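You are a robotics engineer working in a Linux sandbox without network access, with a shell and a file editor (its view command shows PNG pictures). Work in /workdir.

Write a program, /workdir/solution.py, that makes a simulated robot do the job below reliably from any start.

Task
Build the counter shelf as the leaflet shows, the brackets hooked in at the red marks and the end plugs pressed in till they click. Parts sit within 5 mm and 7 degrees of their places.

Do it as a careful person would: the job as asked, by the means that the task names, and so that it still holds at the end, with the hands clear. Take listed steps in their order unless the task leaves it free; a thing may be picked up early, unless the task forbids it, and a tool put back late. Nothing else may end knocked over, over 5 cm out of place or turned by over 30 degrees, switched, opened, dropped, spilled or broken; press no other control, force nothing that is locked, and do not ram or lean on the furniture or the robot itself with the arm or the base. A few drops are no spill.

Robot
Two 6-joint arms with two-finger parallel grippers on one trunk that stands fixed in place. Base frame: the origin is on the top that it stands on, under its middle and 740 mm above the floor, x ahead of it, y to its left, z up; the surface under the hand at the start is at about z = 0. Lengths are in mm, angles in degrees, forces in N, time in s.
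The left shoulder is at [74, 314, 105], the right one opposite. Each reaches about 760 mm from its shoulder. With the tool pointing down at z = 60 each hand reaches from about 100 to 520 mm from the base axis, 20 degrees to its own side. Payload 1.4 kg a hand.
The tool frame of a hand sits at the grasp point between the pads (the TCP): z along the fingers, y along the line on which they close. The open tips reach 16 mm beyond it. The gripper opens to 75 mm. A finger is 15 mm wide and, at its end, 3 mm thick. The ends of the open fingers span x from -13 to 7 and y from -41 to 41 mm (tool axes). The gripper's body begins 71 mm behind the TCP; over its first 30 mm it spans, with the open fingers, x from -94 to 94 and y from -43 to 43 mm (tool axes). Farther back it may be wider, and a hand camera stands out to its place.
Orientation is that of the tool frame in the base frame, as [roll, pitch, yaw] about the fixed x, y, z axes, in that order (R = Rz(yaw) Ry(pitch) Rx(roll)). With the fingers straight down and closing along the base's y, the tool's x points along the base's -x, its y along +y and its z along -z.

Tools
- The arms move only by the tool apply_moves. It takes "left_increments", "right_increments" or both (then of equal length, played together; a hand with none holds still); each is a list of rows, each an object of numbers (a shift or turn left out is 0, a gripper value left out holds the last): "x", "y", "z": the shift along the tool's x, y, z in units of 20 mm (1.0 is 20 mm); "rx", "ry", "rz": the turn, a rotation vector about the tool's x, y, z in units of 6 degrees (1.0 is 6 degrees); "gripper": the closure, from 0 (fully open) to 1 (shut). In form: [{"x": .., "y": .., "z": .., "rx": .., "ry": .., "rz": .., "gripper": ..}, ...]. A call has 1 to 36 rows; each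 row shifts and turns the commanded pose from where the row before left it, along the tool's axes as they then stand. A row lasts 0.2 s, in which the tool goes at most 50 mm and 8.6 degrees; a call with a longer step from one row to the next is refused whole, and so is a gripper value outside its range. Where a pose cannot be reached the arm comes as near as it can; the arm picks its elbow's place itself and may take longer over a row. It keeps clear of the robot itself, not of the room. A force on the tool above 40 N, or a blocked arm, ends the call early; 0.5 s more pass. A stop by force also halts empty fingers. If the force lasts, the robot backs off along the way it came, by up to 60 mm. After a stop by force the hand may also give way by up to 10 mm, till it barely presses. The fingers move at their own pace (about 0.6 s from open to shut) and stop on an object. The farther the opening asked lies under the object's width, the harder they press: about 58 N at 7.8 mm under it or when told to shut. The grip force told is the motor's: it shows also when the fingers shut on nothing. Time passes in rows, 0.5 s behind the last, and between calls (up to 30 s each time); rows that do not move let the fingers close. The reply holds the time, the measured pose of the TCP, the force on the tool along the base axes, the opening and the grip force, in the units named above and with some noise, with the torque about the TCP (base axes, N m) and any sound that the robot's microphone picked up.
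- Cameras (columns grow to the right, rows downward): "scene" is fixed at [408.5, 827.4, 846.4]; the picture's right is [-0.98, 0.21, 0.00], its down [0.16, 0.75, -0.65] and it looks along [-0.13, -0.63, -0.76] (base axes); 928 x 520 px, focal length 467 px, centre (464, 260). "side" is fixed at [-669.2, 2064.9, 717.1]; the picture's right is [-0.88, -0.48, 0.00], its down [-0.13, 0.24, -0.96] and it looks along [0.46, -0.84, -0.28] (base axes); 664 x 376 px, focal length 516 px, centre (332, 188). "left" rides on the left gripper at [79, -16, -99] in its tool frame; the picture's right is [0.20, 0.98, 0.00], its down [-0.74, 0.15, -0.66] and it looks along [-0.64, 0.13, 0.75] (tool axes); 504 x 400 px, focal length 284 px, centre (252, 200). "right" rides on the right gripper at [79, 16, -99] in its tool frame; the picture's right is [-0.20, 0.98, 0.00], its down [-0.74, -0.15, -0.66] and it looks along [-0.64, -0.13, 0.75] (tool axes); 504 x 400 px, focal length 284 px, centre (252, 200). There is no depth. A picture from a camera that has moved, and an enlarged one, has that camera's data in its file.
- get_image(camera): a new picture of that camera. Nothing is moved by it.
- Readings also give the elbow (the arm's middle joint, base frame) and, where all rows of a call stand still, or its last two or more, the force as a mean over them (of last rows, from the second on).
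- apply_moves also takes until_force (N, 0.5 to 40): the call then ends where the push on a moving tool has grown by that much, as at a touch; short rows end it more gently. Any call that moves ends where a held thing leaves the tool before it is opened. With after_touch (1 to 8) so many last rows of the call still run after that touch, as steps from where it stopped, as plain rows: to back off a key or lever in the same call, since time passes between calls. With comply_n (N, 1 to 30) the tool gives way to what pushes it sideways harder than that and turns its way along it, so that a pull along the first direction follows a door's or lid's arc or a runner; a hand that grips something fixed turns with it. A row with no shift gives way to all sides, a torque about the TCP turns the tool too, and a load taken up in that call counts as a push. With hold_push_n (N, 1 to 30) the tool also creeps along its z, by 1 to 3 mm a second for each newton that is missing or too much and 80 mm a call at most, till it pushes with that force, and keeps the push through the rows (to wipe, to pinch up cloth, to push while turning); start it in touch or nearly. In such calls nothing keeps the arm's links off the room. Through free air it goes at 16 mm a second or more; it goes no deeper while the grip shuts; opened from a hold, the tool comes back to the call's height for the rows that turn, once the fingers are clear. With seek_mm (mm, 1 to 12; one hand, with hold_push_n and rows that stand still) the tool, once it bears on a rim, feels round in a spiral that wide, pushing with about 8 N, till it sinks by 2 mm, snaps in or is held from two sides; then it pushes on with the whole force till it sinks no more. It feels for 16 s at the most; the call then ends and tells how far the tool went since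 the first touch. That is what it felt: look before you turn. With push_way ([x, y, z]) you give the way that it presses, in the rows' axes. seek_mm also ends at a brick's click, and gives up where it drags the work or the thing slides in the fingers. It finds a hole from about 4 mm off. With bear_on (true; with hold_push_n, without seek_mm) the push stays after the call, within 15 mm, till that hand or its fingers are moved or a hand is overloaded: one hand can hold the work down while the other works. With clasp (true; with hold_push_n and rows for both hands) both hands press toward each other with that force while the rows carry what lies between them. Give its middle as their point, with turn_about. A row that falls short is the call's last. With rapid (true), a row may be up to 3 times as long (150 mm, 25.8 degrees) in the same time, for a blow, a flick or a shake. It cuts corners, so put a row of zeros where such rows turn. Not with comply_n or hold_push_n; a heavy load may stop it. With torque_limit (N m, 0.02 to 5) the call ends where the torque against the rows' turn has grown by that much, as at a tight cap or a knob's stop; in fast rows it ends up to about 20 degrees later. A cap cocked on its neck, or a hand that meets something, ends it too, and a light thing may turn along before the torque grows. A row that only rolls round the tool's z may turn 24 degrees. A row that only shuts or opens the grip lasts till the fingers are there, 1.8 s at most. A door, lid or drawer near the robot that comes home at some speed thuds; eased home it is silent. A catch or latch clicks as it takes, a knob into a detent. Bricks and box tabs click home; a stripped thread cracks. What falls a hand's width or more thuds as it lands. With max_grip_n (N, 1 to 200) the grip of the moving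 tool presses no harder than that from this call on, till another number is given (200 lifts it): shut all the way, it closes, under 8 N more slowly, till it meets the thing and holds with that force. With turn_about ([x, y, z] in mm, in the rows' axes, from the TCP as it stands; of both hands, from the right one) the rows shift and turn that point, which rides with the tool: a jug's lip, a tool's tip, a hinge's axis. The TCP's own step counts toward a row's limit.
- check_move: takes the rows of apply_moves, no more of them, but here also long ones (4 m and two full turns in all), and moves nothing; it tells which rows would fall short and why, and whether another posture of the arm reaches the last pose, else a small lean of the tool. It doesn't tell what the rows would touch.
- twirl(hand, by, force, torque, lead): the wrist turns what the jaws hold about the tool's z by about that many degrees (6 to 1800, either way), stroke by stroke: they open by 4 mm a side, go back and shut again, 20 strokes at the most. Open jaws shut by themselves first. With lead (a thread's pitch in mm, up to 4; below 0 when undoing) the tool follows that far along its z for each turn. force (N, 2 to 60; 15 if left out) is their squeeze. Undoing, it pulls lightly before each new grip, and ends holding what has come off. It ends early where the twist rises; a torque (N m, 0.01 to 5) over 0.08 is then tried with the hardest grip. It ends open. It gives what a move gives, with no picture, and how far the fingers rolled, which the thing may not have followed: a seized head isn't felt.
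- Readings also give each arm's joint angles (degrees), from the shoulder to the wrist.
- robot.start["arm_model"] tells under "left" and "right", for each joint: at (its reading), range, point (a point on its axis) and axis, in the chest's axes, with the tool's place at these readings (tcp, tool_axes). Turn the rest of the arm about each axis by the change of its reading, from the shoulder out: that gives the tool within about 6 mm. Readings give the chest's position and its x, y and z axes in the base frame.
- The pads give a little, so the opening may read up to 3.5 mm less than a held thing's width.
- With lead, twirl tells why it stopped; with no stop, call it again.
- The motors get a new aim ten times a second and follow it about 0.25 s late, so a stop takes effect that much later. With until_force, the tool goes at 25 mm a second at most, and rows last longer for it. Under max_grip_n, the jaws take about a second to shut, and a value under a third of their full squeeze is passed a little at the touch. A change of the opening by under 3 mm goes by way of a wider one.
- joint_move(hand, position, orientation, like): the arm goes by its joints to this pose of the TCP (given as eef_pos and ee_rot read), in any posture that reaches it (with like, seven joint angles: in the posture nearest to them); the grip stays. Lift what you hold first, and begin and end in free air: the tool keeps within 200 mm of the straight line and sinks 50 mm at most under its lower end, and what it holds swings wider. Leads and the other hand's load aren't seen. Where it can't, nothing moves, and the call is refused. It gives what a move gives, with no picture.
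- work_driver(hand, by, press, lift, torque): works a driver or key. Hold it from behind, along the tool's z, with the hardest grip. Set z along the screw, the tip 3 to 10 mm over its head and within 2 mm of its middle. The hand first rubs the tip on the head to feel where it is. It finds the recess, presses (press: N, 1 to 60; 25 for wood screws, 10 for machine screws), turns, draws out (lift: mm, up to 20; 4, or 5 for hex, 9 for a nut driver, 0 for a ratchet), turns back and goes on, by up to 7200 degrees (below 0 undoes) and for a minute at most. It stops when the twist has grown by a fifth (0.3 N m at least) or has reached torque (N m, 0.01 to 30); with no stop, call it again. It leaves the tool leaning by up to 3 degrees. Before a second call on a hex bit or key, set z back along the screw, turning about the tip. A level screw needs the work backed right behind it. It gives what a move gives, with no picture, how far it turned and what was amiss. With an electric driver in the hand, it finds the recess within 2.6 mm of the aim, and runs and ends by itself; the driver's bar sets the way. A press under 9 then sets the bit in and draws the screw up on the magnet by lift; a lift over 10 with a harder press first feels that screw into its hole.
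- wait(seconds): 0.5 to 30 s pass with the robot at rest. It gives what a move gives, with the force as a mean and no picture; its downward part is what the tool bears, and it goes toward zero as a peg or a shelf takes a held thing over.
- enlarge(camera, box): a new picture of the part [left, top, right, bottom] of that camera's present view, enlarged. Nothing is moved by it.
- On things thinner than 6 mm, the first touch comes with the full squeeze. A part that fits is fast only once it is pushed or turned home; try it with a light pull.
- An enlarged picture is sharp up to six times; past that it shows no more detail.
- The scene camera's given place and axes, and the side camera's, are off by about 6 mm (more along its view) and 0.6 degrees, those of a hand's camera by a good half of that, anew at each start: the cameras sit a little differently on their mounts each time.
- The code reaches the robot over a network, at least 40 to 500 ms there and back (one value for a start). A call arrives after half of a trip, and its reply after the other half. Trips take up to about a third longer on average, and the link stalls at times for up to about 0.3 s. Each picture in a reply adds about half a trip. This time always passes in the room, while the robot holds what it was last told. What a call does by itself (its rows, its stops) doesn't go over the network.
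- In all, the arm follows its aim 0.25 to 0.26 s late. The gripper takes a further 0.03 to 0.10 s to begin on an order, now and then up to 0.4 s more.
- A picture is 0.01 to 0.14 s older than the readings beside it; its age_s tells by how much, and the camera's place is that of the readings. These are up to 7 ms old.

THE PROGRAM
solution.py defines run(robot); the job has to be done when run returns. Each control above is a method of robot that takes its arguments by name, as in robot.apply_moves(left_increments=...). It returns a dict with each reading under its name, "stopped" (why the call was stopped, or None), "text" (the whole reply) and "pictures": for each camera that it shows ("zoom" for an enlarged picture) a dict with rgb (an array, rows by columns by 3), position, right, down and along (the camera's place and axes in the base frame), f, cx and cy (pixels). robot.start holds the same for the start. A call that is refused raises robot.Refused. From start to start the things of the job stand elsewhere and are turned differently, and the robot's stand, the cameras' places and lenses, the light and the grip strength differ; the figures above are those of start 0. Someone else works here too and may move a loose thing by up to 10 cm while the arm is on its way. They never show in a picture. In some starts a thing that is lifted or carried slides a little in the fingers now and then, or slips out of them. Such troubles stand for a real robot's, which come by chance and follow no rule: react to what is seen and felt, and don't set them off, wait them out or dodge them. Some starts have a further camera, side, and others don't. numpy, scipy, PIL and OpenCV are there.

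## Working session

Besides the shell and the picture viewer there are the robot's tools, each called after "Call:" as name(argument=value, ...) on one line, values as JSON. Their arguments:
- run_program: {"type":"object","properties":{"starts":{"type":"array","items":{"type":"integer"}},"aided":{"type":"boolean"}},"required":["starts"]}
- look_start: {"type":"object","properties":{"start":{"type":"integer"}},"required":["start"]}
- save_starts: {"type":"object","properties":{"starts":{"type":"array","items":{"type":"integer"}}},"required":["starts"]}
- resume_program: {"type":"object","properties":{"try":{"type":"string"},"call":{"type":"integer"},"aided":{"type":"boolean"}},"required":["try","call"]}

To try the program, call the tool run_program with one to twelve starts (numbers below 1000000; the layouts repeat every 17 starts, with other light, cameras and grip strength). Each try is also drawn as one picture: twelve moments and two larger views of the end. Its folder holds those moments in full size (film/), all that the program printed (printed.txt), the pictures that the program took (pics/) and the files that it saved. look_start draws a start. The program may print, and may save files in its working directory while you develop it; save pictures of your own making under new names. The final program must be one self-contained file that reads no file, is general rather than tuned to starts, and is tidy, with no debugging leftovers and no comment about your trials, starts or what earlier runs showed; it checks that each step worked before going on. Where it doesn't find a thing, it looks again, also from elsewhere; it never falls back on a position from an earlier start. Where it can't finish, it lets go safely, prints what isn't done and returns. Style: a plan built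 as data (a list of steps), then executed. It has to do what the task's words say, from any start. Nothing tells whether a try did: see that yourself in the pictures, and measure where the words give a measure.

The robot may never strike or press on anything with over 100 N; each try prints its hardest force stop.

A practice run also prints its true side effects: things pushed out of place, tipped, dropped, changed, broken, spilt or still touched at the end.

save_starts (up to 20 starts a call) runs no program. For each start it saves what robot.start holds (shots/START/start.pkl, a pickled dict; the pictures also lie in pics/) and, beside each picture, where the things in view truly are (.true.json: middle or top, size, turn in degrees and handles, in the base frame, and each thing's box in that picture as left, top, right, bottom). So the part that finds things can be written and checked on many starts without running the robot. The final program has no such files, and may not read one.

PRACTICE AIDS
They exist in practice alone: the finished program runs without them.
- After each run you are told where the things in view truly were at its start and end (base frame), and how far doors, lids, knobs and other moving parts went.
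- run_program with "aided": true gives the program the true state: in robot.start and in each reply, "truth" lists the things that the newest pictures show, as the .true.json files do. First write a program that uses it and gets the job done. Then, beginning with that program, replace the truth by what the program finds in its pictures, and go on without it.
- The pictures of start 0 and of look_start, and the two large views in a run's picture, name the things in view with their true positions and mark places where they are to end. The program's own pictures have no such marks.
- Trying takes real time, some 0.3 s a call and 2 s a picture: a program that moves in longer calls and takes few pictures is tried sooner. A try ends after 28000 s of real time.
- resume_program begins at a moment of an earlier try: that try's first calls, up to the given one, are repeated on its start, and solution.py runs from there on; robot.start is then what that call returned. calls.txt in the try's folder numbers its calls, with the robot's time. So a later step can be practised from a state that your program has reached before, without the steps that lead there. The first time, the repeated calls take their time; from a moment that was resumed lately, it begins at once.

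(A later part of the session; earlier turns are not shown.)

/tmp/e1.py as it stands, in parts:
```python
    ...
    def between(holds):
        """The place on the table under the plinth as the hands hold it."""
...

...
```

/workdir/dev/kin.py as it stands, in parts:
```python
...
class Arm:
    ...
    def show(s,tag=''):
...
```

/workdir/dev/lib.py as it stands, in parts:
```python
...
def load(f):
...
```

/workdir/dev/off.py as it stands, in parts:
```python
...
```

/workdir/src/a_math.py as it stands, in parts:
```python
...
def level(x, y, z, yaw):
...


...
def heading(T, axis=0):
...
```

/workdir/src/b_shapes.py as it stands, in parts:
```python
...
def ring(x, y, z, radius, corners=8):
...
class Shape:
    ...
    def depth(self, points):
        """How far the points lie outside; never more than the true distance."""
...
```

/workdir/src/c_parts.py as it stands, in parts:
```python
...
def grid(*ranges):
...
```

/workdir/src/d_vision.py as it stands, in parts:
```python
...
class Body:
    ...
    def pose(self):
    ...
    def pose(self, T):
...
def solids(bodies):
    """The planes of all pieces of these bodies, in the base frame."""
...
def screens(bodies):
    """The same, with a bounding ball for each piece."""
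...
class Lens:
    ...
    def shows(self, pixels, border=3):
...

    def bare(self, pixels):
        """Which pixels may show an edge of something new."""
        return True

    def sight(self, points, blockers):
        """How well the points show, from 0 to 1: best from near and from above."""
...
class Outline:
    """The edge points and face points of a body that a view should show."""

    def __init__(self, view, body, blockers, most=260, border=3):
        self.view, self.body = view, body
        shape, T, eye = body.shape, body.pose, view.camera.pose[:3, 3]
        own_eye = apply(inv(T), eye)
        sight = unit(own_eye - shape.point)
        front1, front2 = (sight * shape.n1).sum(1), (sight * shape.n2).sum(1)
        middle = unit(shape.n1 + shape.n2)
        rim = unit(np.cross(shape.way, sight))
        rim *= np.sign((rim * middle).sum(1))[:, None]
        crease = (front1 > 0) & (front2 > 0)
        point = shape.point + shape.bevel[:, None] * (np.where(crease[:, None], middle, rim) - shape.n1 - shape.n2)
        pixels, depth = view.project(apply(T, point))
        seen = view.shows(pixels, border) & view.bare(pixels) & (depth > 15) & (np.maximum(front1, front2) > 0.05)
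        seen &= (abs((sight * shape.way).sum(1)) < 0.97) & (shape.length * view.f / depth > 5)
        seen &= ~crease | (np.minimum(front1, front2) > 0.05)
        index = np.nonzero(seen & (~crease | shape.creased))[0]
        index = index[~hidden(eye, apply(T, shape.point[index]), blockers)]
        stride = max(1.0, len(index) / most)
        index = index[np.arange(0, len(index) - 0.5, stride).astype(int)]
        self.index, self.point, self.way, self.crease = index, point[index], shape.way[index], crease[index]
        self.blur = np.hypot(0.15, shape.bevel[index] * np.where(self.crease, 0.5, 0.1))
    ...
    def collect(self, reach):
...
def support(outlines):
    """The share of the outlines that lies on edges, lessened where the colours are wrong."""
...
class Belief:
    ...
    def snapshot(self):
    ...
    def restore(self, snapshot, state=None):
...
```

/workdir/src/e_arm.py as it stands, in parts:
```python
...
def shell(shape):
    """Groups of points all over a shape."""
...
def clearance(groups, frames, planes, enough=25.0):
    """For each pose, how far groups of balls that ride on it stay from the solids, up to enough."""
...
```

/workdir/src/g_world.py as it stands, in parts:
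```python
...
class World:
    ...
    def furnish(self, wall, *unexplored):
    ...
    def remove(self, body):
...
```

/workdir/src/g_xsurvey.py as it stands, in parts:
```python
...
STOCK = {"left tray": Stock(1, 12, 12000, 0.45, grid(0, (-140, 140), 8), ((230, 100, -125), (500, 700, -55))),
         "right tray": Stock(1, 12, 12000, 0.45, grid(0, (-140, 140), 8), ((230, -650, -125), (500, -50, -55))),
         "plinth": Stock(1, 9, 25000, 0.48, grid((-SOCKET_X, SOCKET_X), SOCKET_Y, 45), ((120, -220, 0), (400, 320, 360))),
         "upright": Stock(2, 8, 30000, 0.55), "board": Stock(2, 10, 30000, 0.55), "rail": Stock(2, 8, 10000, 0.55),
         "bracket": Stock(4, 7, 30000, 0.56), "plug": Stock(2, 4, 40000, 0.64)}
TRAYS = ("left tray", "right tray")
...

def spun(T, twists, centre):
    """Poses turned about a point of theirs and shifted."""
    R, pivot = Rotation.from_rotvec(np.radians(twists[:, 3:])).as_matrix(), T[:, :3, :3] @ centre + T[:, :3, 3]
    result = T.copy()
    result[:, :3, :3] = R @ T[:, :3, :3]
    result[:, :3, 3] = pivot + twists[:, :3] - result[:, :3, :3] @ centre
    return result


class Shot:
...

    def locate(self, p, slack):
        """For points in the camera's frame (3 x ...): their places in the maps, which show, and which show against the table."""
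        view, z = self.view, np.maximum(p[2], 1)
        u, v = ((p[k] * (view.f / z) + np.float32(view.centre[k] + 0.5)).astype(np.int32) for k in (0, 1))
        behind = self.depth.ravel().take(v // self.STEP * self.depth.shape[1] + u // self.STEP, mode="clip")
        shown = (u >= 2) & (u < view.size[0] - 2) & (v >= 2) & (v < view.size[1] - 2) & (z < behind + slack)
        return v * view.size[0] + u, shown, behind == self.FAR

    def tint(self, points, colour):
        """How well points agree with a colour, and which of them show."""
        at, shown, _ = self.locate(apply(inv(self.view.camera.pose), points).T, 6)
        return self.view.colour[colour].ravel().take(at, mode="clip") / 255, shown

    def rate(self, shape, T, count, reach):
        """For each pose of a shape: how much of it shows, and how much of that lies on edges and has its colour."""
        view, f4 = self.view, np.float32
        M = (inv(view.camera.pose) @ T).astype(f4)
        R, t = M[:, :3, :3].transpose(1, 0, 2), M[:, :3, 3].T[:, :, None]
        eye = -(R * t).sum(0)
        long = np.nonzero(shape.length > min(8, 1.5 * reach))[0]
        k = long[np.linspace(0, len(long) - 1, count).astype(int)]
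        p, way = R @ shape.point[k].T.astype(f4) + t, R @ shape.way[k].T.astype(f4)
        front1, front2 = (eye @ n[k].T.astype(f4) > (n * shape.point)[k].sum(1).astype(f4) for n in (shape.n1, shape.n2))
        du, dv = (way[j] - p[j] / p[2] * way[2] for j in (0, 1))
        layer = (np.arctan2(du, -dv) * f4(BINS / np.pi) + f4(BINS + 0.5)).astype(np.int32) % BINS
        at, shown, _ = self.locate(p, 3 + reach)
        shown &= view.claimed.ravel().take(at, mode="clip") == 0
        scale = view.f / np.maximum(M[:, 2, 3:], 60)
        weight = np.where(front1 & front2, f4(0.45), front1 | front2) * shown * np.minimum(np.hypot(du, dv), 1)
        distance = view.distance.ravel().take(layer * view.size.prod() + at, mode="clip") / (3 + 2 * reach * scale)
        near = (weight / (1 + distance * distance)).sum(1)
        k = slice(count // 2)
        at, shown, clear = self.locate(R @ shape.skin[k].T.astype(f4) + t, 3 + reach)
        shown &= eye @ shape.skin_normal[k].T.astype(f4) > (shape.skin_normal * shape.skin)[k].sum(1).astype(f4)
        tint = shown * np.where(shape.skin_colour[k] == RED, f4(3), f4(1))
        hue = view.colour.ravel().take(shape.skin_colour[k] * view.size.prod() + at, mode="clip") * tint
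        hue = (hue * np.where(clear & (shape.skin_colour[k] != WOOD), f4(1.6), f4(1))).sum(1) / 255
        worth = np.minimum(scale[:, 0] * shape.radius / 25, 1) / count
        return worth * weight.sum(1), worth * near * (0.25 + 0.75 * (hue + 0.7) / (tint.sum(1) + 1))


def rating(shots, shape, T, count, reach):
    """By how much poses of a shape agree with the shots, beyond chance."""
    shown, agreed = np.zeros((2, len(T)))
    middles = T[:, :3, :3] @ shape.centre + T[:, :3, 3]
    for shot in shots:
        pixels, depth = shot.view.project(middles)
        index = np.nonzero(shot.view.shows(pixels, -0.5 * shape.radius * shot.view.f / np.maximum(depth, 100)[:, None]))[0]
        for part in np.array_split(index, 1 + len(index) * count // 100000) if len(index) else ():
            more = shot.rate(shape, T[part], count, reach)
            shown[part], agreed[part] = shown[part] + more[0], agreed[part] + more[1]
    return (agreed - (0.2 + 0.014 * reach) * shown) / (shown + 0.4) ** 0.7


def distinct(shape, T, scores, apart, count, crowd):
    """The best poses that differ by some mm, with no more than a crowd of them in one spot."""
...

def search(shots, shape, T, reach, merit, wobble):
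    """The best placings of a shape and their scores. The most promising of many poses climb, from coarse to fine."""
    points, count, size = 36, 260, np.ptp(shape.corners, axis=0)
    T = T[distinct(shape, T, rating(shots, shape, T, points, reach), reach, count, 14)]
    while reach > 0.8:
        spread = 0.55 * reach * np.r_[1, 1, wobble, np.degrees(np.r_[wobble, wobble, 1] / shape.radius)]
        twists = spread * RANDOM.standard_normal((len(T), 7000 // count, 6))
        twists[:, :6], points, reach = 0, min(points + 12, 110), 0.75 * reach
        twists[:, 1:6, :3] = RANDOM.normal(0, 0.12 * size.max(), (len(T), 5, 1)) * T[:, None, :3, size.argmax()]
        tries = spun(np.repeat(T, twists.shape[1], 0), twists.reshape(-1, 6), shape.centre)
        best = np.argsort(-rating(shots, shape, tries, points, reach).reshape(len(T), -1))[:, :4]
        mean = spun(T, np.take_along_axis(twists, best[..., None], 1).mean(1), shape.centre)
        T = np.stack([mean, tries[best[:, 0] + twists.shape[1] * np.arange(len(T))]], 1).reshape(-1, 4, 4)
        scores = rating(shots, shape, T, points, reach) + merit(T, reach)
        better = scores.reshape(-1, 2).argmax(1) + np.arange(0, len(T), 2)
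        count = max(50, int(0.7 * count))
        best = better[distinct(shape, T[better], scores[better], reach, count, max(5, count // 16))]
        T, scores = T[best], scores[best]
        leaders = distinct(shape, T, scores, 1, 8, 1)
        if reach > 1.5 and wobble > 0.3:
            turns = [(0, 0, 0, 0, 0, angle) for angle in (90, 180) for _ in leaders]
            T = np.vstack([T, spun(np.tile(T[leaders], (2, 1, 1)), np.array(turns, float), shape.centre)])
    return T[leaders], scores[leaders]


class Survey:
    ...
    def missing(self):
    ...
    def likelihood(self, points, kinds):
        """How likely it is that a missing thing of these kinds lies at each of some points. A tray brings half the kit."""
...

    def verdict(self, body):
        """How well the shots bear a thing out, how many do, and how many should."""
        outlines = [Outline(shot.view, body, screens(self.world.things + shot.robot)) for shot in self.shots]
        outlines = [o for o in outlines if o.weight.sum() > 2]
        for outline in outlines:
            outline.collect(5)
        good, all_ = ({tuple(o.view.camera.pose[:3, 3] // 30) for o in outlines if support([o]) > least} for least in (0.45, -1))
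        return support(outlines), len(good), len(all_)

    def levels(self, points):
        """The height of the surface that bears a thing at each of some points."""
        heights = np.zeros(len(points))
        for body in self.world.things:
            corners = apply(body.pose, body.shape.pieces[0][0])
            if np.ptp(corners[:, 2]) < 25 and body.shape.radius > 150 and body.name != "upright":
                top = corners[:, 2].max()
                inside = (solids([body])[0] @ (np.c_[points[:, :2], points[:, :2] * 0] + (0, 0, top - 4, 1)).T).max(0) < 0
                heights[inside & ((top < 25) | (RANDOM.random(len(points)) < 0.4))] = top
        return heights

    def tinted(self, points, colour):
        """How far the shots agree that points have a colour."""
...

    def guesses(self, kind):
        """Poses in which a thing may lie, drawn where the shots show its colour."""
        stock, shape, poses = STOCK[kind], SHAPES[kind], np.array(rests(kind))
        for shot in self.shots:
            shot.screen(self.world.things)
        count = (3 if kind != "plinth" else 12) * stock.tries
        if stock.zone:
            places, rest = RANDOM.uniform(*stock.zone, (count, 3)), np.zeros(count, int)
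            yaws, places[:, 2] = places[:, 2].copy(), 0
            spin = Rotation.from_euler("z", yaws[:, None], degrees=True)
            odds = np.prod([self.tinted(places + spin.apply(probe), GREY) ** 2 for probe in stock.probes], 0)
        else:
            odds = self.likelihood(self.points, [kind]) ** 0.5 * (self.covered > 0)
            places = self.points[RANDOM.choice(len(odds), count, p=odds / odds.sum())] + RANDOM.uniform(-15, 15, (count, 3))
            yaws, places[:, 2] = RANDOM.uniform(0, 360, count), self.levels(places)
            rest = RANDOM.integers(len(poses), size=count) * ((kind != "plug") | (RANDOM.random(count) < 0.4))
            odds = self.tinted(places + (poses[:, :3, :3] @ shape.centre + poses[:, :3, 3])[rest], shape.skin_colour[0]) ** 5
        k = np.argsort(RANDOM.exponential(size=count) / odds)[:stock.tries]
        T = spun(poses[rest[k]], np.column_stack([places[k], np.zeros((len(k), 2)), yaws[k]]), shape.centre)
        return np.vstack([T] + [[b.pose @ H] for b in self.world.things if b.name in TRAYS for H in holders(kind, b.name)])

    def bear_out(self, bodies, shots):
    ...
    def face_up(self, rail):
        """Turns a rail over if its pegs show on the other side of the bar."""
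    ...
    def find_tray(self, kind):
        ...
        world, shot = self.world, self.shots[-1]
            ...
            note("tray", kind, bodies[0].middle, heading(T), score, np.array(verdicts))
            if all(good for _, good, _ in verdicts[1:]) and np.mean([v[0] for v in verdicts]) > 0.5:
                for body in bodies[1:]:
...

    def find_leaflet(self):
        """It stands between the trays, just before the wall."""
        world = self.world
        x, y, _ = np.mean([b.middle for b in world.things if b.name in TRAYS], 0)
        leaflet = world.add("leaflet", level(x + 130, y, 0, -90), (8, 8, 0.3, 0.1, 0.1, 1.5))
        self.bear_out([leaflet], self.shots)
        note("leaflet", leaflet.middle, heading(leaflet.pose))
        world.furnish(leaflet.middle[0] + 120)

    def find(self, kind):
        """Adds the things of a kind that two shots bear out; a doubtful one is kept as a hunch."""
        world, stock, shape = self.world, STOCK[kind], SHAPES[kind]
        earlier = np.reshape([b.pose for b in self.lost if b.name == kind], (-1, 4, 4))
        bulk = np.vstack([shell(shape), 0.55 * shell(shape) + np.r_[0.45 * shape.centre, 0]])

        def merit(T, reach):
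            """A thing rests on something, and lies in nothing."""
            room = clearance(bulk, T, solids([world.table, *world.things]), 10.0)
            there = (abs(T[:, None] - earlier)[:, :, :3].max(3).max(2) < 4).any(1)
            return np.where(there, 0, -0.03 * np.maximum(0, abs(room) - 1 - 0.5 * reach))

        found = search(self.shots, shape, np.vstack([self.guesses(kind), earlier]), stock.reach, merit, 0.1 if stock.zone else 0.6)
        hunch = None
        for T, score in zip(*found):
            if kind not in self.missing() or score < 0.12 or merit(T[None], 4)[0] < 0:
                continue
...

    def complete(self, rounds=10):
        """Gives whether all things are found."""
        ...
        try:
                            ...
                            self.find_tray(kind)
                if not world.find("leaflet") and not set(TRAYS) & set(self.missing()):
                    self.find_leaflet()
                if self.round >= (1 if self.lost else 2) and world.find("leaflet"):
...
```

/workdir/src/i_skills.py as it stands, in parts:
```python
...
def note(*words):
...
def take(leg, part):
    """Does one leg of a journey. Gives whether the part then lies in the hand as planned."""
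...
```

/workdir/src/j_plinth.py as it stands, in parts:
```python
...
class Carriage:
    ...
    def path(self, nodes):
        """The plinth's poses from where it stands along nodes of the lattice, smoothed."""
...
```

```bash
cd /workdir; python3 - <<'E'
import sys;sys.path.insert(0,'dev');from ed import *
between('g_xsurvey.py','    def locate','    def tint','''    def locate(self, p, slack):
        """For points in the camera's frame (3 x ...): their places in the picture's maps, and which of them show."""
        view, z = self.view, np.maximum(p[2], 1)
        u, v = ((p[k] * (view.f / z) + np.float32(view.centre[k] + 0.5)).astype(np.int32) for k in (0, 1))
        shown = (u >= 2) & (u < view.size[0] - 2) & (v >= 2) & (v < view.size[1] - 2)
        shown &= z < self.depth.ravel().take(v // self.STEP * self.depth.shape[1] + u // self.STEP, mode="clip") + slack
        return v * view.size[0] + u, shown

''')
sub('g_xsurvey.py','at, shown, _ = self','at, shown = self','at, shown, clear = self','at, shown = self','''at, mode="clip") * tint
        hue = (hue * np.where(clear & (shape.skin_colour[k] != WOOD), f4(1.6), f4(1))).sum(1) / 255
''','''at, mode="clip") * tint).sum(1) / 255
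''','hue = view.colour.ravel','hue = (view.colour.ravel',
'''            """A thing rests on something, and lies in nothing."""
''','''            """A thing rests on something and lies in nothing; a patch of its colour amid bare table speaks for it."""
''','''            return np.where(there, 0, -0.03 * np.maximum(0, abs(room) - 1 - 0.5 * reach))
''','''            middles = T[:, :3, :3] @ shape.centre + T[:, :3, 3]
            around = (middles[:, None] * (1, 1, 0) + ring(0, 0, 0, shape.radius + 16)).reshape(-1, 3)
            bare = np.sort(1 - self.tinted(around, GREY).reshape(len(T), -1))[:, 1:4].mean(1)
            return 0.15 * bare * self.tinted(middles, shape.skin_colour[0]) - 0.03 * np.maximum(0, abs(room) - 1 - 0.5 * reach) * ~there
''','or merit(T[None], 4)[0] < 0:','or clearance(bulk, T, solids(world.things))[0] < -3:')
E
export OMP_NUM_THREADS=1; (python3 dev/s9.py 025_start1 10 | cut -c1-150 > /tmp/a1 &  python3 dev/s9.py 025_start2 10 | cut -c1-150 > /tmp/a2; wait); (python3 dev/s9.py 025_start5 10 | cut -c1-150 > /tmp/a5 &  python3 dev/s9.py 025_start6 12 | cut -c1-150 > /tmp/a8; wait); grep -hv "pegs\|plinth\|rail\|MB" /tmp/a[1258]
```

```text
try bracket [314.0 381.5 35.3] [-0.0 0.0 1.0] -90.37 0.62 0.73 3 3
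try bracket [311.5 -245.6 36.1] [0.0 -0.0 1.0] -90.11 0.45 0.72 4 4
try bracket [466.6 -246.2 35.4] [0.0 -0.0 1.0] -90.00 0.44 0.75 4 4
try bracket [579.1 443.6 6.0] [-1.0 -0.0 0.0] -24.05 0.43 0.70 2 2
try plug [387.6 585.1 10.3] [-0.0 -0.0 1.0] -165.03 0.45 0.90 2 2
try plug [44.6 287.9 13.2] [-0.0 -0.0 1.0] 11.24 0.24 0.31 0 1
try plug [373.2 241.9 14.4] [-0.9 0.1 0.3] -93.18 0.22 0.38 1 3
try plug [268.6 159.0 29.2] [-0.0 -0.0 1.0] 32.86 0.21 0.30 1 3
try plug [487.1 745.7 12.2] [0.0 -0.0 1.0] 7.07 0.18 0.00 0 1
try plug [409.3 246.0 12.9] [0.1 0.0 1.0] 118.71 0.17 0.33 0 3
try plug [43.7 -373.1 12.9] [-0.9 -0.1 0.4] 58.34 0.16 0.46 1 1
try plug [342.6 -618.3 12.6] [-0.1 0.2 1.0] -119.54 0.15 0.46 1 1
['plug']
try bracket [462.9 379.2 36.2] [0.0 -0.0 1.0] -90.61 0.63 0.78 2 3
try bracket [307.4 380.7 35.9] [0.0 0.0 1.0] -90.43 0.55 0.67 1 2
try bracket [474.0 -244.6 21.0] [0.0 0.3 0.9] 89.22 0.44 0.67 3 3
try bracket [294.8 -239.5 34.3] [0.0 0.0 1.0] -106.41 0.37 0.67 2 2
try bracket [327.5 349.1 14.2] [1.0 0.0 0.0] -150.87 0.21 0.27 0 3
try bracket [276.5 368.2 32.7] [0.0 0.0 1.0] -91.68 0.20 0.21 0 1
try plug [304.8 371.6 19.6] [-0.1 0.9 0.4] -1.69 0.55 0.46 1 2
try plug [291.0 580.9 10.8] [0.0 0.2 1.0] 73.76 0.42 0.73 1 2
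try plug [338.9 370.1 18.9] [0.0 -0.9 0.4] 178.26 0.39 0.23 0 3
try plug [274.7 374.1 20.2] [0.1 -1.0 -0.0] -176.14 0.36 0.37 0 1
try plug [360.3 307.5 22.2] [-0.1 -0.0 -1.0] -178.36 0.32 0.49 1 2
try plug [361.3 369.6 22.1] [-0.1 0.0 -1.0] -176.28 0.29 0.21 0 3
try plug [299.1 388.1 19.5] [0.0 0.9 0.3] -8.58 0.25 0.21 0 3
try plug [264.9 393.2 19.3] [-0.1 0.2 1.0] -169.12 0.25 0.39 1 1
['bracket', 'plug']
try bracket [309.9 390.2 33.9] [-0.0 0.0 1.0] -91.70 0.55 0.69 3 3
try bracket [309.5 -243.9 34.4] [-0.0 0.0 1.0] -89.83 0.37 0.57 3 3
try bracket [411.4 169.6 28.2] [-0.2 -0.0 -1.0] -179.33 0.36 0.55 1 3
try bracket [589.1 -229.9 6.0] [1.0 0.0 -0.0] -114.25 0.31 0.50 2 2
try bracket [575.5 405.3 12.3] [-0.0 0.3 0.9] -176.77 0.29 0.63 3 3
try bracket [413.9 233.2 13.3] [-0.1 0.3 0.9] 176.36 0.26 0.32 0 2
try bracket [415.6 202.1 21.1] [-0.0 0.4 0.9] 1.95 0.25 0.33 0 3
try plug [244.6 445.6 18.9] [0.0 0.0 1.0] -92.99 0.54 0.76 1 1
try plug [350.5 -415.0 12.0] [0.1 0.0 1.0] -14.60 0.31 0.86 1 1
try plug [310.2 142.0 28.7] [0.0 0.0 1.0] 60.15 0.26 0.33 1 2
try plug [264.5 441.0 21.5] [-0.1 -0.1 1.0] 83.76 0.24 0.35 1 2
try plug [245.5 423.5 21.8] [-0.1 0.0 1.0] 173.95 0.23 0.21 0 2
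['bracket', 'plug']
try bracket [313.0 378.6 34.6] [0.0 0.0 1.0] -89.97 0.63 0.74 3 3
try bracket [468.0 -248.8 36.1] [0.0 -0.0 1.0] -89.44 0.36 0.70 3 4
try bracket [313.4 -248.5 36.2] [-0.0 -0.0 1.0] -89.72 0.34 0.50 2 4
try bracket [163.7 697.8 8.7] [1.0 -0.0 -0.0] -134.98 0.28 0.44 1 2
try bracket [419.3 158.9 27.0] [0.0 0.4 0.9] 179.45 0.24 0.23 0 4
try bracket [261.0 704.4 27.6] [-0.0 -0.0 1.0] 75.40 0.23 0.01 0 2
try bracket [590.2 411.5 26.3] [-0.0 0.0 1.0] 10.93 0.23 0.37 1 1
try plug [322.0 535.9 10.8] [0.0 -0.0 1.0] 69.13 0.57 0.88 2 2
try plug [417.5 179.5 15.1] [-0.1 -0.1 1.0] 85.71 0.30 0.20 2 4
try plug [412.1 257.5 13.8] [-0.1 -0.1 1.0] 75.58 0.29 0.32 0 3
try plug [411.5 235.1 12.5] [0.0 0.0 1.0] -101.08 0.27 0.19 0 3
try plug [419.7 152.0 12.8] [-0.1 -0.0 1.0] 87.31 0.27 0.30 2 4
try plug [413.4 218.3 11.6] [-0.0 -0.0 1.0] 89.25 0.23 0.16 0 4
try plug [414.3 114.5 14.2] [-0.0 -0.1 1.0] 78.76 0.22 0.23 0 4
['bracket', 'plug']
```

```bash
cd /workdir; python3 - <<'E'
import sys;sys.path.insert(0,'dev');from ed import *
between('g_xsurvey.py','        def merit(T, reach):','        hunch = None','''        def merit(T, reach):
            """A thing rests on something and lies in nothing; a patch of its colour amid bare table speaks for it."""
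            middles = T[:, :3, :3] @ shape.centre + T[:, :3, 3]
            room = clearance(bulk, T, solids([world.table, *world.things]), 10.0) if len(T) < 1000 else 0
            there = (abs(T[:, None] - earlier)[:, :, :3].max(3).max(2) < 4).any(1)
            return 0.2 * self.bareness(middles) * self.tinted(middles, colour) - 0.03 * np.maximum(0, abs(room) - 1 - 0.5 * reach) * ~there

        found = search(self.shots, shape, np.vstack([self.guesses(kind), earlier]), stock.reach, merit, 0.1 if stock.zone else 0.6)
''')
sub('g_xsurvey.py','''        world, stock, shape = self.world, STOCK[kind], SHAPES[kind]
''','''        world, stock, shape, colour = self.world, STOCK[kind], SHAPES[kind], SHAPES[kind].pieces[0][1]
''','''    def guesses(self, kind):''','''    def bareness(self, points):
        """How far the table is free of grey things around some points."""
        grey = cv2.blur(self.tinted(grid(range(0, 700, 10), range(-800, 900, 10), 0), GREY).reshape(70, -1), (9, 9))
        rows, columns = np.clip((points[:, :2] + (5, 805)) // 10, 0, (69, 169)).astype(int).T
        return (1 - grey[rows, columns]) ** 2

    def guesses(self, kind):''','self.likelihood(self.points, [kind]) ** 0.5','self.likelihood(self.points, [kind])',
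''', shape.skin_colour[0]) ** 5
''',''', shape.skin_colour[0]) ** 5
            odds *= 1 + 12 * self.bareness(places)
''','rating(shots, shape, T, points, reach), reach, count, 14)','rating(shots, shape, T, points, reach) + merit(T, reach), reach, count, 14)','count = (3 if kind','count = (6 if kind')
E
export OMP_NUM_THREADS=1; (python3 dev/s9.py 025_start1 10 | cut -c1-150 > /tmp/a1 &  python3 dev/s9.py 025_start2 10 | cut -c1-150 > /tmp/a2; wait); (python3 dev/s9.py 025_start5 10 | cut -c1-150 > /tmp/a5 &  python3 dev/s9.py 025_start6 12 | cut -c1-150 > /tmp/a8; wait); grep -hv "pegs\|plinth\|rail\|^MB\| 0\.[0-3][0-9] [0-9] [0-9]$" /tmp/a[1258]
```

```text
try bracket [314.0 381.5 35.3] [-0.0 0.0 1.0] -90.38 0.62 0.74 3 3
try bracket [466.6 -246.2 35.3] [0.0 -0.0 1.0] -90.03 0.45 0.76 4 4
try bracket [311.6 -245.7 35.9] [0.0 -0.0 1.0] -90.18 0.44 0.72 4 4
try bracket [577.7 444.0 7.8] [-1.0 -0.0 0.0] -28.69 0.44 0.70 2 2
bracket 3.4 s MB 343
try plug [387.1 585.1 11.0] [-0.0 0.0 1.0] -165.35 0.49 0.90 2 2
try plug [375.3 -425.8 11.1] [0.1 0.1 1.0] 43.34 0.22 0.91 1 1
plug 3.5 s MB 343
['plug']
try bracket [462.5 379.2 36.8] [0.0 -0.0 1.0] -90.52 0.64 0.77 2 3
try bracket [309.7 378.4 31.3] [0.0 0.0 1.0] -90.19 0.54 0.69 2 2
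try bracket [295.2 -238.4 35.1] [-0.0 -0.0 1.0] -105.94 0.42 0.76 2 2
try bracket [473.2 -245.5 33.1] [-0.0 -0.1 -1.0] -91.91 0.30 0.53 2 3
bracket 3.8 s MB 329
try plug [294.2 575.9 12.9] [-0.0 -0.0 -1.0] -106.30 0.45 0.46 1 2
try plug [404.1 213.8 13.4] [-0.2 0.2 1.0] -115.08 0.23 0.40 1 3
plug 3.6 s MB 329
['bracket', 'plug']
try bracket [309.7 390.2 33.8] [-0.0 0.0 1.0] -91.68 0.61 0.70 3 3
try bracket [309.2 -243.8 34.3] [-0.0 -0.0 1.0] -89.75 0.40 0.58 3 3
try bracket [582.1 -235.5 6.1] [-1.0 0.0 0.0] 74.91 0.36 0.79 2 2
try bracket [410.9 166.4 24.1] [-0.3 0.1 1.0] -176.83 0.25 0.42 1 3
bracket 2.9 s MB 343
try plug [244.5 445.9 18.9] [0.0 0.0 1.0] -92.92 0.51 0.79 2 2
try plug [352.7 -408.7 9.6] [0.1 0.9 0.5] -11.85 0.32 0.77 1 1
plug 2.6 s MB 343
['bracket', 'plug']
try bracket [313.1 378.6 34.6] [0.0 0.0 1.0] -89.97 0.62 0.74 3 3
try bracket [313.8 -248.5 36.2] [-0.0 -0.0 1.0] -89.66 0.35 0.50 2 4
try bracket [468.3 -248.8 36.1] [0.0 -0.0 1.0] -89.43 0.35 0.70 3 4
bracket 3.3 s MB 381
try plug [322.1 536.0 10.7] [0.0 0.0 1.0] -110.99 0.57 0.87 2 2
plug 3.4 s MB 381
['bracket', 'plug']
```

```bash
cd /workdir; python3 - <<'E'
import sys;sys.path.insert(0,'dev');from ed import *
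sub('g_xsurvey.py','def search(shots, shape, T, reach, merit, wobble):','def search(shots, shape, T, reach, merit, wobble, spots=18):',
'reach, count, 14)]','reach, count, count // spots)]','max(5, count // 16))]','max(5, count // spots))]',
'''        found = search(self.shots, shape, np.vstack([self.guesses(kind), earlier]), stock.reach, merit, 0.1 if stock.zone else 0.6)
''','''        found = search(self.shots, shape, np.vstack([self.guesses(kind), earlier]), stock.reach, merit, 0.1 if stock.zone else 0.6)
        if kind in ("bracket", "plug"):
            best = found[0][:stock.count - len(world.find(kind)) + 1]
            T = self.guesses(kind, best[:, :3, :3] @ shape.centre + best[:, :3, 3])
            found = search(self.shots, shape, np.vstack([T, found[0]]), 0.7 * stock.reach, merit, 0.6, len(best) + 1)
''','''    def guesses(self, kind):
        """Poses in which a thing may lie, drawn where the shots show its colour."""''','''    def guesses(self, kind, spots=None):
        """Poses in which a thing may lie, anywhere or around some spots, drawn where the shots show its colour."""''',
'''            odds = self.likelihood(self.points, [kind]) * (self.covered > 0)
            places = self.points[RANDOM.choice(len(odds), count, p=odds / odds.sum())] + RANDOM.uniform(-15, 15, (count, 3))
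''','''            odds = self.likelihood(self.points, [kind]) * (self.covered > 0)
            if spots is None:
                places = RANDOM.choice(self.points, count, p=odds / odds.sum()) + RANDOM.uniform(-15, 15, (count, 3))
            else:
                places = RANDOM.choice(spots, stock.tries) + RANDOM.normal(0, 0.25 * shape.radius, (stock.tries, 3))
            count = len(places)
''')
E
export OMP_NUM_THREADS=1; (python3 dev/s9.py 025_start1 10 | cut -c1-150 > /tmp/a1 &  python3 dev/s9.py 025_start2 10 | cut -c1-150 > /tmp/a2; wait); (python3 dev/s9.py 025_start5 10 | cut -c1-150 > /tmp/a5 &  python3 dev/s9.py 025_start6 12 | cut -c1-150 > /tmp/a8; wait); grep -hv "pegs\|plinth\|rail\|^MB\| 0\.[0-3][0-9] [0-9] [0-9]$" /tmp/a[1258]
```

```text
try bracket [313.5 381.4 35.5] [-0.0 0.0 1.0] -90.55 0.62 0.74 3 3
try bracket [311.8 -245.4 36.1] [0.0 -0.0 1.0] -90.10 0.46 0.73 4 4
try bracket [578.1 442.9 7.1] [-1.0 -0.0 0.0] -36.91 0.44 0.70 2 2
try bracket [466.9 -245.7 35.4] [0.0 -0.0 1.0] -89.92 0.44 0.76 4 4
bracket 4.3 s MB 346
try plug [388.3 583.8 18.3] [0.0 -0.1 -1.0] 15.73 0.46 0.54 2 2
try plug [45.0 282.8 12.1] [0.0 0.0 -1.0] 13.36 0.26 0.50 1 1
try plug [374.6 -426.1 12.1] [0.1 0.0 1.0] -135.38 0.22 0.76 1 1
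plug 3.8 s MB 346
['plug']
try bracket [462.9 379.0 36.5] [0.0 -0.0 1.0] -90.58 0.63 0.78 2 3
try bracket [307.5 380.4 36.2] [0.0 0.0 1.0] -90.37 0.57 0.66 1 2
try bracket [292.2 -238.8 34.6] [-0.0 0.1 1.0] 74.02 0.42 0.78 2 2
try bracket [474.6 -244.2 20.5] [0.0 0.3 0.9] 89.26 0.41 0.68 3 3
bracket 5.0 s MB 325
try plug [268.0 307.6 21.0] [0.1 0.0 -1.0] 0.90 0.41 0.57 1 2
plug 4.4 s MB 325
['bracket', 'plug']
try bracket [309.9 390.2 33.8] [-0.0 0.0 1.0] -91.72 0.61 0.69 3 3
try bracket [309.3 -243.9 34.4] [-0.0 -0.0 1.0] -89.77 0.39 0.57 3 3
try bracket [582.2 -235.5 6.1] [-1.0 0.0 0.0] 68.77 0.35 0.79 2 2
try bracket [411.7 152.0 28.1] [-0.2 -0.0 -1.0] -179.08 0.27 0.57 1 3
bracket 4.6 s MB 357
try plug [244.8 445.8 18.8] [-0.0 -0.0 1.0] 87.01 0.51 0.76 1 1
try plug [352.5 -411.1 12.7] [-0.1 0.1 -1.0] 163.56 0.39 0.51 1 1
plug 4.0 s MB 357
['bracket', 'plug']
try bracket [312.5 378.6 34.6] [0.0 0.0 1.0] -90.01 0.62 0.74 3 3
try bracket [467.1 -249.0 36.1] [0.0 -0.0 1.0] -89.49 0.36 0.70 3 4
try bracket [312.6 -248.5 36.2] [-0.0 -0.0 1.0] -89.76 0.33 0.50 2 4
bracket 5.3 s MB 379
try plug [321.7 535.9 10.8] [0.0 0.0 1.0] -110.85 0.58 0.88 2 2
plug 4.9 s MB 379
['bracket', 'plug']
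```

```bash
cd /workdir; python3 - <<'E'
import sys;sys.path.insert(0,'dev');from ed import *
between('g_xsurvey.py','    def find(self, kind):','    def complete','''    def candidates(self, kind):
        """Poses in which a missing thing seems to lie. For the small parts the best spots are searched again."""
        world, stock, shape = self.world, STOCK[kind], SHAPES[kind]
        earlier = np.reshape([b.pose for b in self.lost if b.name == kind], (-1, 4, 4))

        def merit(T, reach):
            """A thing mostly stands upright on something; a patch of its colour amid bare table speaks for it."""
            middles = T[:, :3, :3] @ shape.centre + T[:, :3, 3]
            room = clearance(bulk(shape), T, solids([world.table, *world.things]), 10.0) if len(T) < 1000 else 0
            there = (abs(T[:, None] - earlier)[:, :, :3].max(3).max(2) < 4).any(1)
            return (0.2 * self.bareness(middles) * self.tinted(middles, shape.pieces[0][1]) + 0.04 * (T[:, 2, 2] > 0.9)
                    - 0.03 * np.maximum(0, abs(room) - 1 - 0.5 * reach) * ~there)

        T, scores = search(self.shots, shape, np.vstack([self.guesses(kind), earlier]), stock.reach, merit, 0.1 if stock.zone else 0.6)
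        if kind in ("bracket", "plug"):
            best = T[:stock.count - len(world.find(kind)) + 1]
            more = self.guesses(kind, best[:, :3, :3] @ shape.centre + best[:, :3, 3])
            more = search(self.shots, shape, more, 0.7 * stock.reach, merit, 0.6, len(best) + 1)
            T, scores = np.vstack([T, more[0]]), np.r_[scores, more[1]]
        return [T[k] for k in distinct(shape, T, scores, 3, stock.count + 6, 3) if scores[k] > max(0.14, 0.4 * scores.max())]

    def place(self, kind, T):
        """Adds a thing, fitted to the shots."""
        large = STOCK[kind].zone is not None
        body = self.world.add(kind, level(*T[:2, 3], 0, heading(T)) if large else T, (3, 3, 0.3, 0.1, 0.1, 1) if large else (1.5, 2))
        self.bear_out([body], self.shots)
        if kind == "rail":
            self.face_up(body)
        return body

    def find(self, kind):
        """Adds the things of a kind that two shots bear out; a doubtful one is kept as a hunch."""
        world, stock, trials = self.world, STOCK[kind], []
        for T in self.candidates(kind):
            start, body = world.belief.snapshot(), self.place(kind, T)
            trials.append((*self.verdict(body), body))
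            note("try", kind, body.middle, body.pose[2, :3], heading(body.pose, 1), *trials[-1][:3])
            world.remove(body)
            world.belief.restore(start)
        taken = []
        for share, good, body in sorted(trials, key=lambda trial: -trial[0]):
            if kind in self.missing() and clearance(bulk(body.shape), body.pose, solids(world.things + taken))[0] > -3:
                if share > stock.proof * (1 - 0.015 * self.round) and good > 1:
                    self.place(kind, body.pose)
                elif share > 0.8 * stock.proof and len(taken) < stock.count - len(world.find(kind)):
                    taken.append(body)
        self.hunches += [body.middle for body in taken if kind in self.missing()]

''')
sub('g_xsurvey.py','''def spun(''','''def bulk(shape):
    """Points all over a shape and within it."""
    return np.vstack([shell(shape), 0.55 * shell(shape) + np.r_[0.45 * shape.centre, 0]])


def spun(''','''"""How well the shots bear a thing out, how many do, and how many should."""''','''"""How well the shots bear a thing out, and from how many places."""''',
'''        good, all_ = ({tuple(o.view.camera.pose[:3, 3] // 30) for o in outlines if support([o]) > least} for least in (0.45, -1))
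        return support(outlines), len(good), len(all_)''','''        return support(outlines), len({tuple(o.view.camera.pose[:3, 3] // 30) for o in outlines if support([o]) > 0.45})''',
'for _, good, _ in verdicts','for _, good in verdicts')
sub('g_xsurvey.py','*trials[-1][:3])','*trials[-1][:2])')
between('g_xsurvey.py','    def find_leaflet','    def candidates','''    def find_leaflet(self):
        """It stands between the trays, just before the wall."""
        world = self.world
        for body in world.find("leaflet"):
            world.remove(body)
        x, y, _ = np.mean([b.middle for b in world.things if b.name in TRAYS], 0)
        leaflet = world.add("leaflet", level(x + 130, y, 0, -90), (8, 8, 0.3, 0.1, 0.1, 1.5))
        self.bear_out([leaflet], self.shots)
        note("leaflet", leaflet.middle, heading(leaflet.pose), *self.verdict(leaflet))
        world.furnish(x + 250)

''')
sub('g_xsurvey.py','''                if not world.find("leaflet") and not set(TRAYS) & set(self.missing()):
''','''                if (not world.find("leaflet") or (self.round == 2 and not world.find("plinth"))) and not set(TRAYS) & set(self.missing()):
''')
E
python3 - <<'E'
import json
for s in range(17):
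    try: t=json.load(open(f'/workdir/shots/truth{s}.json'))
    except: continue
    tr=[x['centre'] for x in t if 'tray' in x['name']];l=[(x['centre'],x['yaw']) for x in t if 'leaflet' in x['name']]
    print(s,[c[:2] for c in tr],l)
E
export OMP_NUM_THREADS=1; (python3 dev/s9.py 025_start1 10 | cut -c1-150 > /tmp/a1 &  python3 dev/s9.py 025_start2 10 | cut -c1-150 > /tmp/a2; wait); (python3 dev/s9.py 025_start5 10 | cut -c1-150 > /tmp/a5 &  python3 dev/s9.py 025_start6 12 | cut -c1-150 > /tmp/a8; wait); grep -hv "pegs\|plinth\|rail\|^MB\| 0\.[0-3][0-9] [0-9]$" /tmp/a[1258]
```

```text
0 [[379.0, -173.0], [381.0, 508.0]] []
1 [[381.0, -268.0], [381.0, 408.0]] [([510.0, 72.0, 133.0], -89.0)]
2 [[381.0, -268.0], [381.0, 408.0]] [([511.0, 70.0, 133.0], -90.0)]
3 [[383.0, -323.0], [381.0, 358.0]] [([511.0, 20.0, 133.0], -90.0)]
4 [[385.0, -186.0], [381.0, 508.0]] []
5 [[381.0, -268.0], [384.0, 414.0]] [([511.0, 70.0, 133.0], -90.0)]
6 [[381.0, -268.0], [381.0, 408.0]] [([508.0, 73.0, 133.0], -90.0)]
7 [[379.0, -279.0], [381.0, 408.0]] [([512.0, 70.0, 133.0], -90.0)]
8 [[372.0, -280.0], [381.0, 408.0]] [([511.0, 70.0, 133.0], -90.0)]
9 [[381.0, -218.0], [381.0, 458.0]] []
11 [[381.0, 358.0], [366.0, -349.0]] [([518.0, 7.0, 133.0], -88.0)]
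12 [[381.0, -218.0], [389.0, 463.0]] []
13 [[385.0, 310.0], [381.0, -368.0]] [([511.0, -30.0, 133.0], -90.0)]
14 [[381.0, -318.0], [383.0, 371.0]] [([511.0, 20.0, 133.0], -90.0)]
15 [[331.0, 308.0], [330.0, -372.0]] []
16 [[381.0, 308.0], [381.0, -368.0]] [([511.0, -30.0, 133.0], -90.0)]
try bracket [314.0 381.5 35.3] [-0.0 0.0 1.0] -0.38 0.73 3
try bracket [311.7 -245.7 36.0] [0.0 -0.0 1.0] -0.18 0.73 4
try bracket [466.5 -245.9 35.6] [-0.0 -0.0 1.0] -0.19 0.76 4
try bracket [578.3 443.8 7.0] [-1.0 -0.0 0.0] 69.48 0.70 2
try bracket [579.2 443.5 5.9] [-1.0 -0.0 0.0] 69.47 0.71 2
bracket 4.7 s MB 341
try plug [387.1 585.0 11.0] [-0.0 0.0 1.0] -74.99 0.90 2
try plug [375.0 -425.2 11.0] [-0.0 -0.0 1.0] -46.35 0.88 1
plug 3.4 s MB 341
['plug']
try bracket [462.9 379.2 36.8] [0.0 -0.0 1.0] -0.55 0.77 2
try bracket [306.6 381.0 37.6] [0.0 0.0 1.0] -0.43 0.66 2
try bracket [292.1 -238.5 34.3] [-0.0 0.1 1.0] 164.00 0.78 2
try bracket [474.8 -244.2 20.2] [-0.0 0.3 0.9] 179.24 0.68 3
bracket 5.2 s MB 322
try plug [290.0 581.0 12.2] [0.0 0.2 1.0] 163.96 0.73 1
try plug [267.2 307.8 21.3] [-0.0 0.1 -1.0] -90.58 0.63 1
try plug [367.5 306.9 21.8] [0.0 0.0 -1.0] -90.15 0.51 1
plug 4.1 s MB 322
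['plug']
try bracket [309.7 390.3 33.9] [-0.0 0.0 1.0] -1.71 0.69 3
try bracket [309.3 -243.9 34.4] [-0.0 -0.0 1.0] 0.20 0.57 3
try bracket [582.1 -235.6 6.1] [-1.0 0.0 0.0] 100.29 0.79 2
try bracket [575.7 405.8 11.8] [-0.0 0.3 0.9] -86.80 0.62 3
bracket 5.6 s MB 330
try plug [244.6 445.8 18.8] [-0.0 -0.0 1.0] 177.16 0.78 2
try plug [244.3 444.8 19.7] [-0.1 -0.0 1.0] 176.38 0.77 2
try plug [352.3 -411.0 11.7] [-0.1 0.1 -1.0] 74.50 0.51 1
try plug [350.3 -414.7 11.7] [0.1 0.0 1.0] 74.26 0.84 1
plug 4.3 s MB 330
['plug']
try bracket [312.8 378.6 34.6] [0.0 0.0 1.0] 0.02 0.74 3
try bracket [467.6 -248.9 36.1] [0.0 -0.0 1.0] 0.52 0.70 3
try bracket [313.1 -248.5 36.2] [-0.0 -0.0 1.0] 0.29 0.50 2
bracket 6.1 s MB 377
try plug [321.9 535.9 10.8] [-0.0 -0.0 1.0] 159.04 0.87 2
try plug [321.9 535.9 10.8] [-0.0 0.0 1.0] -20.90 0.87 2
try plug [369.7 300.9 10.4] [-0.1 0.1 -1.0] -91.95 0.56 1
try plug [363.5 301.4 10.7] [0.2 0.1 -1.0] -86.35 0.80 1
plug 5.5 s MB 377
['bracket', 'plug']
```

```bash
cd /workdir; python3 - <<'E'
import sys;sys.path.insert(0,'dev');from ed import *
between('g_xsurvey.py','    def verdict','    def levels','''    def verdict(self, body):
        """How well the shots bear a thing out, with and without the edges of known things, and from how many places."""
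        results = []
        for fresh in (True, False):
            outlines = [Outline(shot.view, body, screens(self.world.things + shot.robot), fresh=fresh) for shot in self.shots]
            outlines = [o for o in outlines if o.weight.sum() > 2]
            for outline in outlines:
                outline.collect(5)
            results.append((support(outlines), len({tuple(o.view.camera.pose[:3, 3] // 30) for o in outlines if support([o]) > 0.45})))
        return min(results)

''')
sub('d_vision.py','most=260, border=3):','most=260, border=3, fresh=False):','view.shows(pixels, border) & view.bare(pixels) & (depth > 15)','view.shows(pixels, border) & (depth > 15) & (view.bare(pixels) if fresh else True)',
'''    def bare(self, pixels):
        """Which pixels may show an edge of something new."""
        return True

''','','''    def bare(self, pixels):
''','''    def bare(self, pixels):
        """Which pixels may show an edge of something new."""
''')
E
export OMP_NUM_THREADS=1; (python3 dev/s9.py 025_start14 12 | cut -c1-150 > /tmp/a1 &  python3 dev/s9.py 025_start2 18 | cut -c1-150 > /tmp/a2; wait); (python3 dev/s9.py 025_start5 14 | cut -c1-150 > /tmp/a5 &  python3 dev/s9.py 025_start6 14 | cut -c1-150 > /tmp/a8; wait); grep -hv "pegs\|^MB\| 0\.[0-3][0-9] [0-9]$" /tmp/a[1258]
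```

```text
try plinth [222.6 32.2 34.4] [0.0 0.0 1.0] 16.26 0.62 4
plinth 3.8 s MB 379
try rail [403.0 -342.6 25.1] [0.0 0.0 1.0] 89.85 0.88 3
try rail [406.5 398.8 24.7] [-0.0 -0.0 1.0] -89.74 0.67 5
rail 2.8 s MB 379
try bracket [469.8 -278.6 37.4] [0.0 -0.0 1.0] 173.94 0.77 3
try bracket [315.1 -292.4 34.8] [0.0 0.0 1.0] -0.10 0.68 3
try bracket [317.2 348.3 36.0] [-0.0 0.0 1.0] -0.03 0.59 5
try bracket [472.5 349.2 35.5] [-0.0 -0.0 1.0] 0.88 0.59 3
bracket 6.5 s MB 379
try plug [172.8 446.7 12.9] [-0.0 0.1 1.0] 4.90 0.86 3
plug 4.6 s MB 379
['plug']
try plinth [233.8 67.6 34.8] [0.0 0.0 1.0] 19.79 0.49 7
plinth 5.3 s MB 423
try rail [395.6 431.1 25.2] [0.0 0.1 1.0] 89.64 0.66 5
try rail [391.1 -293.5 25.1] [0.0 0.1 1.0] 89.59 0.72 3
rail 4.1 s MB 423
try bracket [462.3 379.4 37.7] [0.0 0.0 1.0] -0.58 0.78 3
try bracket [306.9 380.6 37.0] [0.0 0.0 1.0] -0.36 0.62 5
try bracket [292.9 -238.6 33.3] [-0.1 0.1 1.0] 163.84 0.73 4
try bracket [474.2 -244.0 21.4] [0.0 0.3 0.9] 179.46 0.67 5
bracket 8.2 s MB 423
try plug [293.8 579.3 16.5] [0.0 0.0 -1.0] -16.07 0.45 1
try plug [291.3 580.4 10.1] [-0.0 -0.2 1.0] -15.37 0.75 4
try plug [92.9 -188.4 11.7] [0.1 0.0 1.0] 48.62 0.73 3
plug 8.8 s MB 423
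[]
try plinth [246.1 95.3 34.2] [-0.0 0.0 1.0] 169.78 0.66 4
plinth 4.3 s MB 391
try rail [399.8 437.0 23.7] [-0.0 0.0 1.0] -91.80 0.72 4
try rail [397.6 -293.0 23.0] [-0.0 0.0 1.0] 90.26 0.75 3
try rail [465.0 434.9 23.7] [-0.0 0.0 1.0] -91.76 0.55 2
rail 3.9 s MB 391
try bracket [309.9 389.9 34.4] [-0.0 0.0 1.0] -1.88 0.71 4
try bracket [309.3 -243.3 34.0] [-0.0 -0.0 1.0] 0.20 0.56 3
bracket 6.1 s MB 391
try plug [244.9 445.9 18.9] [-0.0 0.0 1.0] -2.67 0.77 4
try plug [244.9 445.9 19.0] [0.0 -0.0 1.0] 177.24 0.77 4
try plug [351.3 -410.9 12.5] [-0.2 0.1 -1.0] 74.35 0.52 1
try plug [307.6 140.1 28.8] [-0.2 -0.1 1.0] -22.39 0.41 1
try plug [349.5 -415.5 13.9] [0.1 0.0 1.0] 74.10 0.85 1
try plug [308.9 139.2 32.0] [-0.2 -0.0 1.0] -28.48 0.42 1
plug 5.5 s MB 391
['bracket', 'plug']
try plinth [273.4 32.6 34.3] [-0.0 0.0 1.0] -168.34 0.58 5
plinth 4.4 s MB 397
try rail [400.8 428.2 23.8] [0.0 -0.1 1.0] 89.82 0.74 2
try rail [468.4 -422.9 5.2] [-0.0 1.0 -0.0] 171.85 0.90 2
rail 3.2 s MB 397
try bracket [313.0 378.5 34.3] [0.0 0.0 1.0] 0.05 0.75 4
try bracket [467.8 -248.8 36.1] [0.0 -0.0 1.0] 0.36 0.64 3
try bracket [313.2 -248.6 36.5] [-0.0 0.0 1.0] 0.20 0.44 2
bracket 7.4 s MB 397
try plug [321.7 536.1 10.9] [0.0 0.0 1.0] -20.63 0.86 2
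try plug [322.0 536.0 10.6] [0.0 -0.0 1.0] 159.48 0.85 2
plug 7.0 s MB 397
['bracket', 'plug']
```

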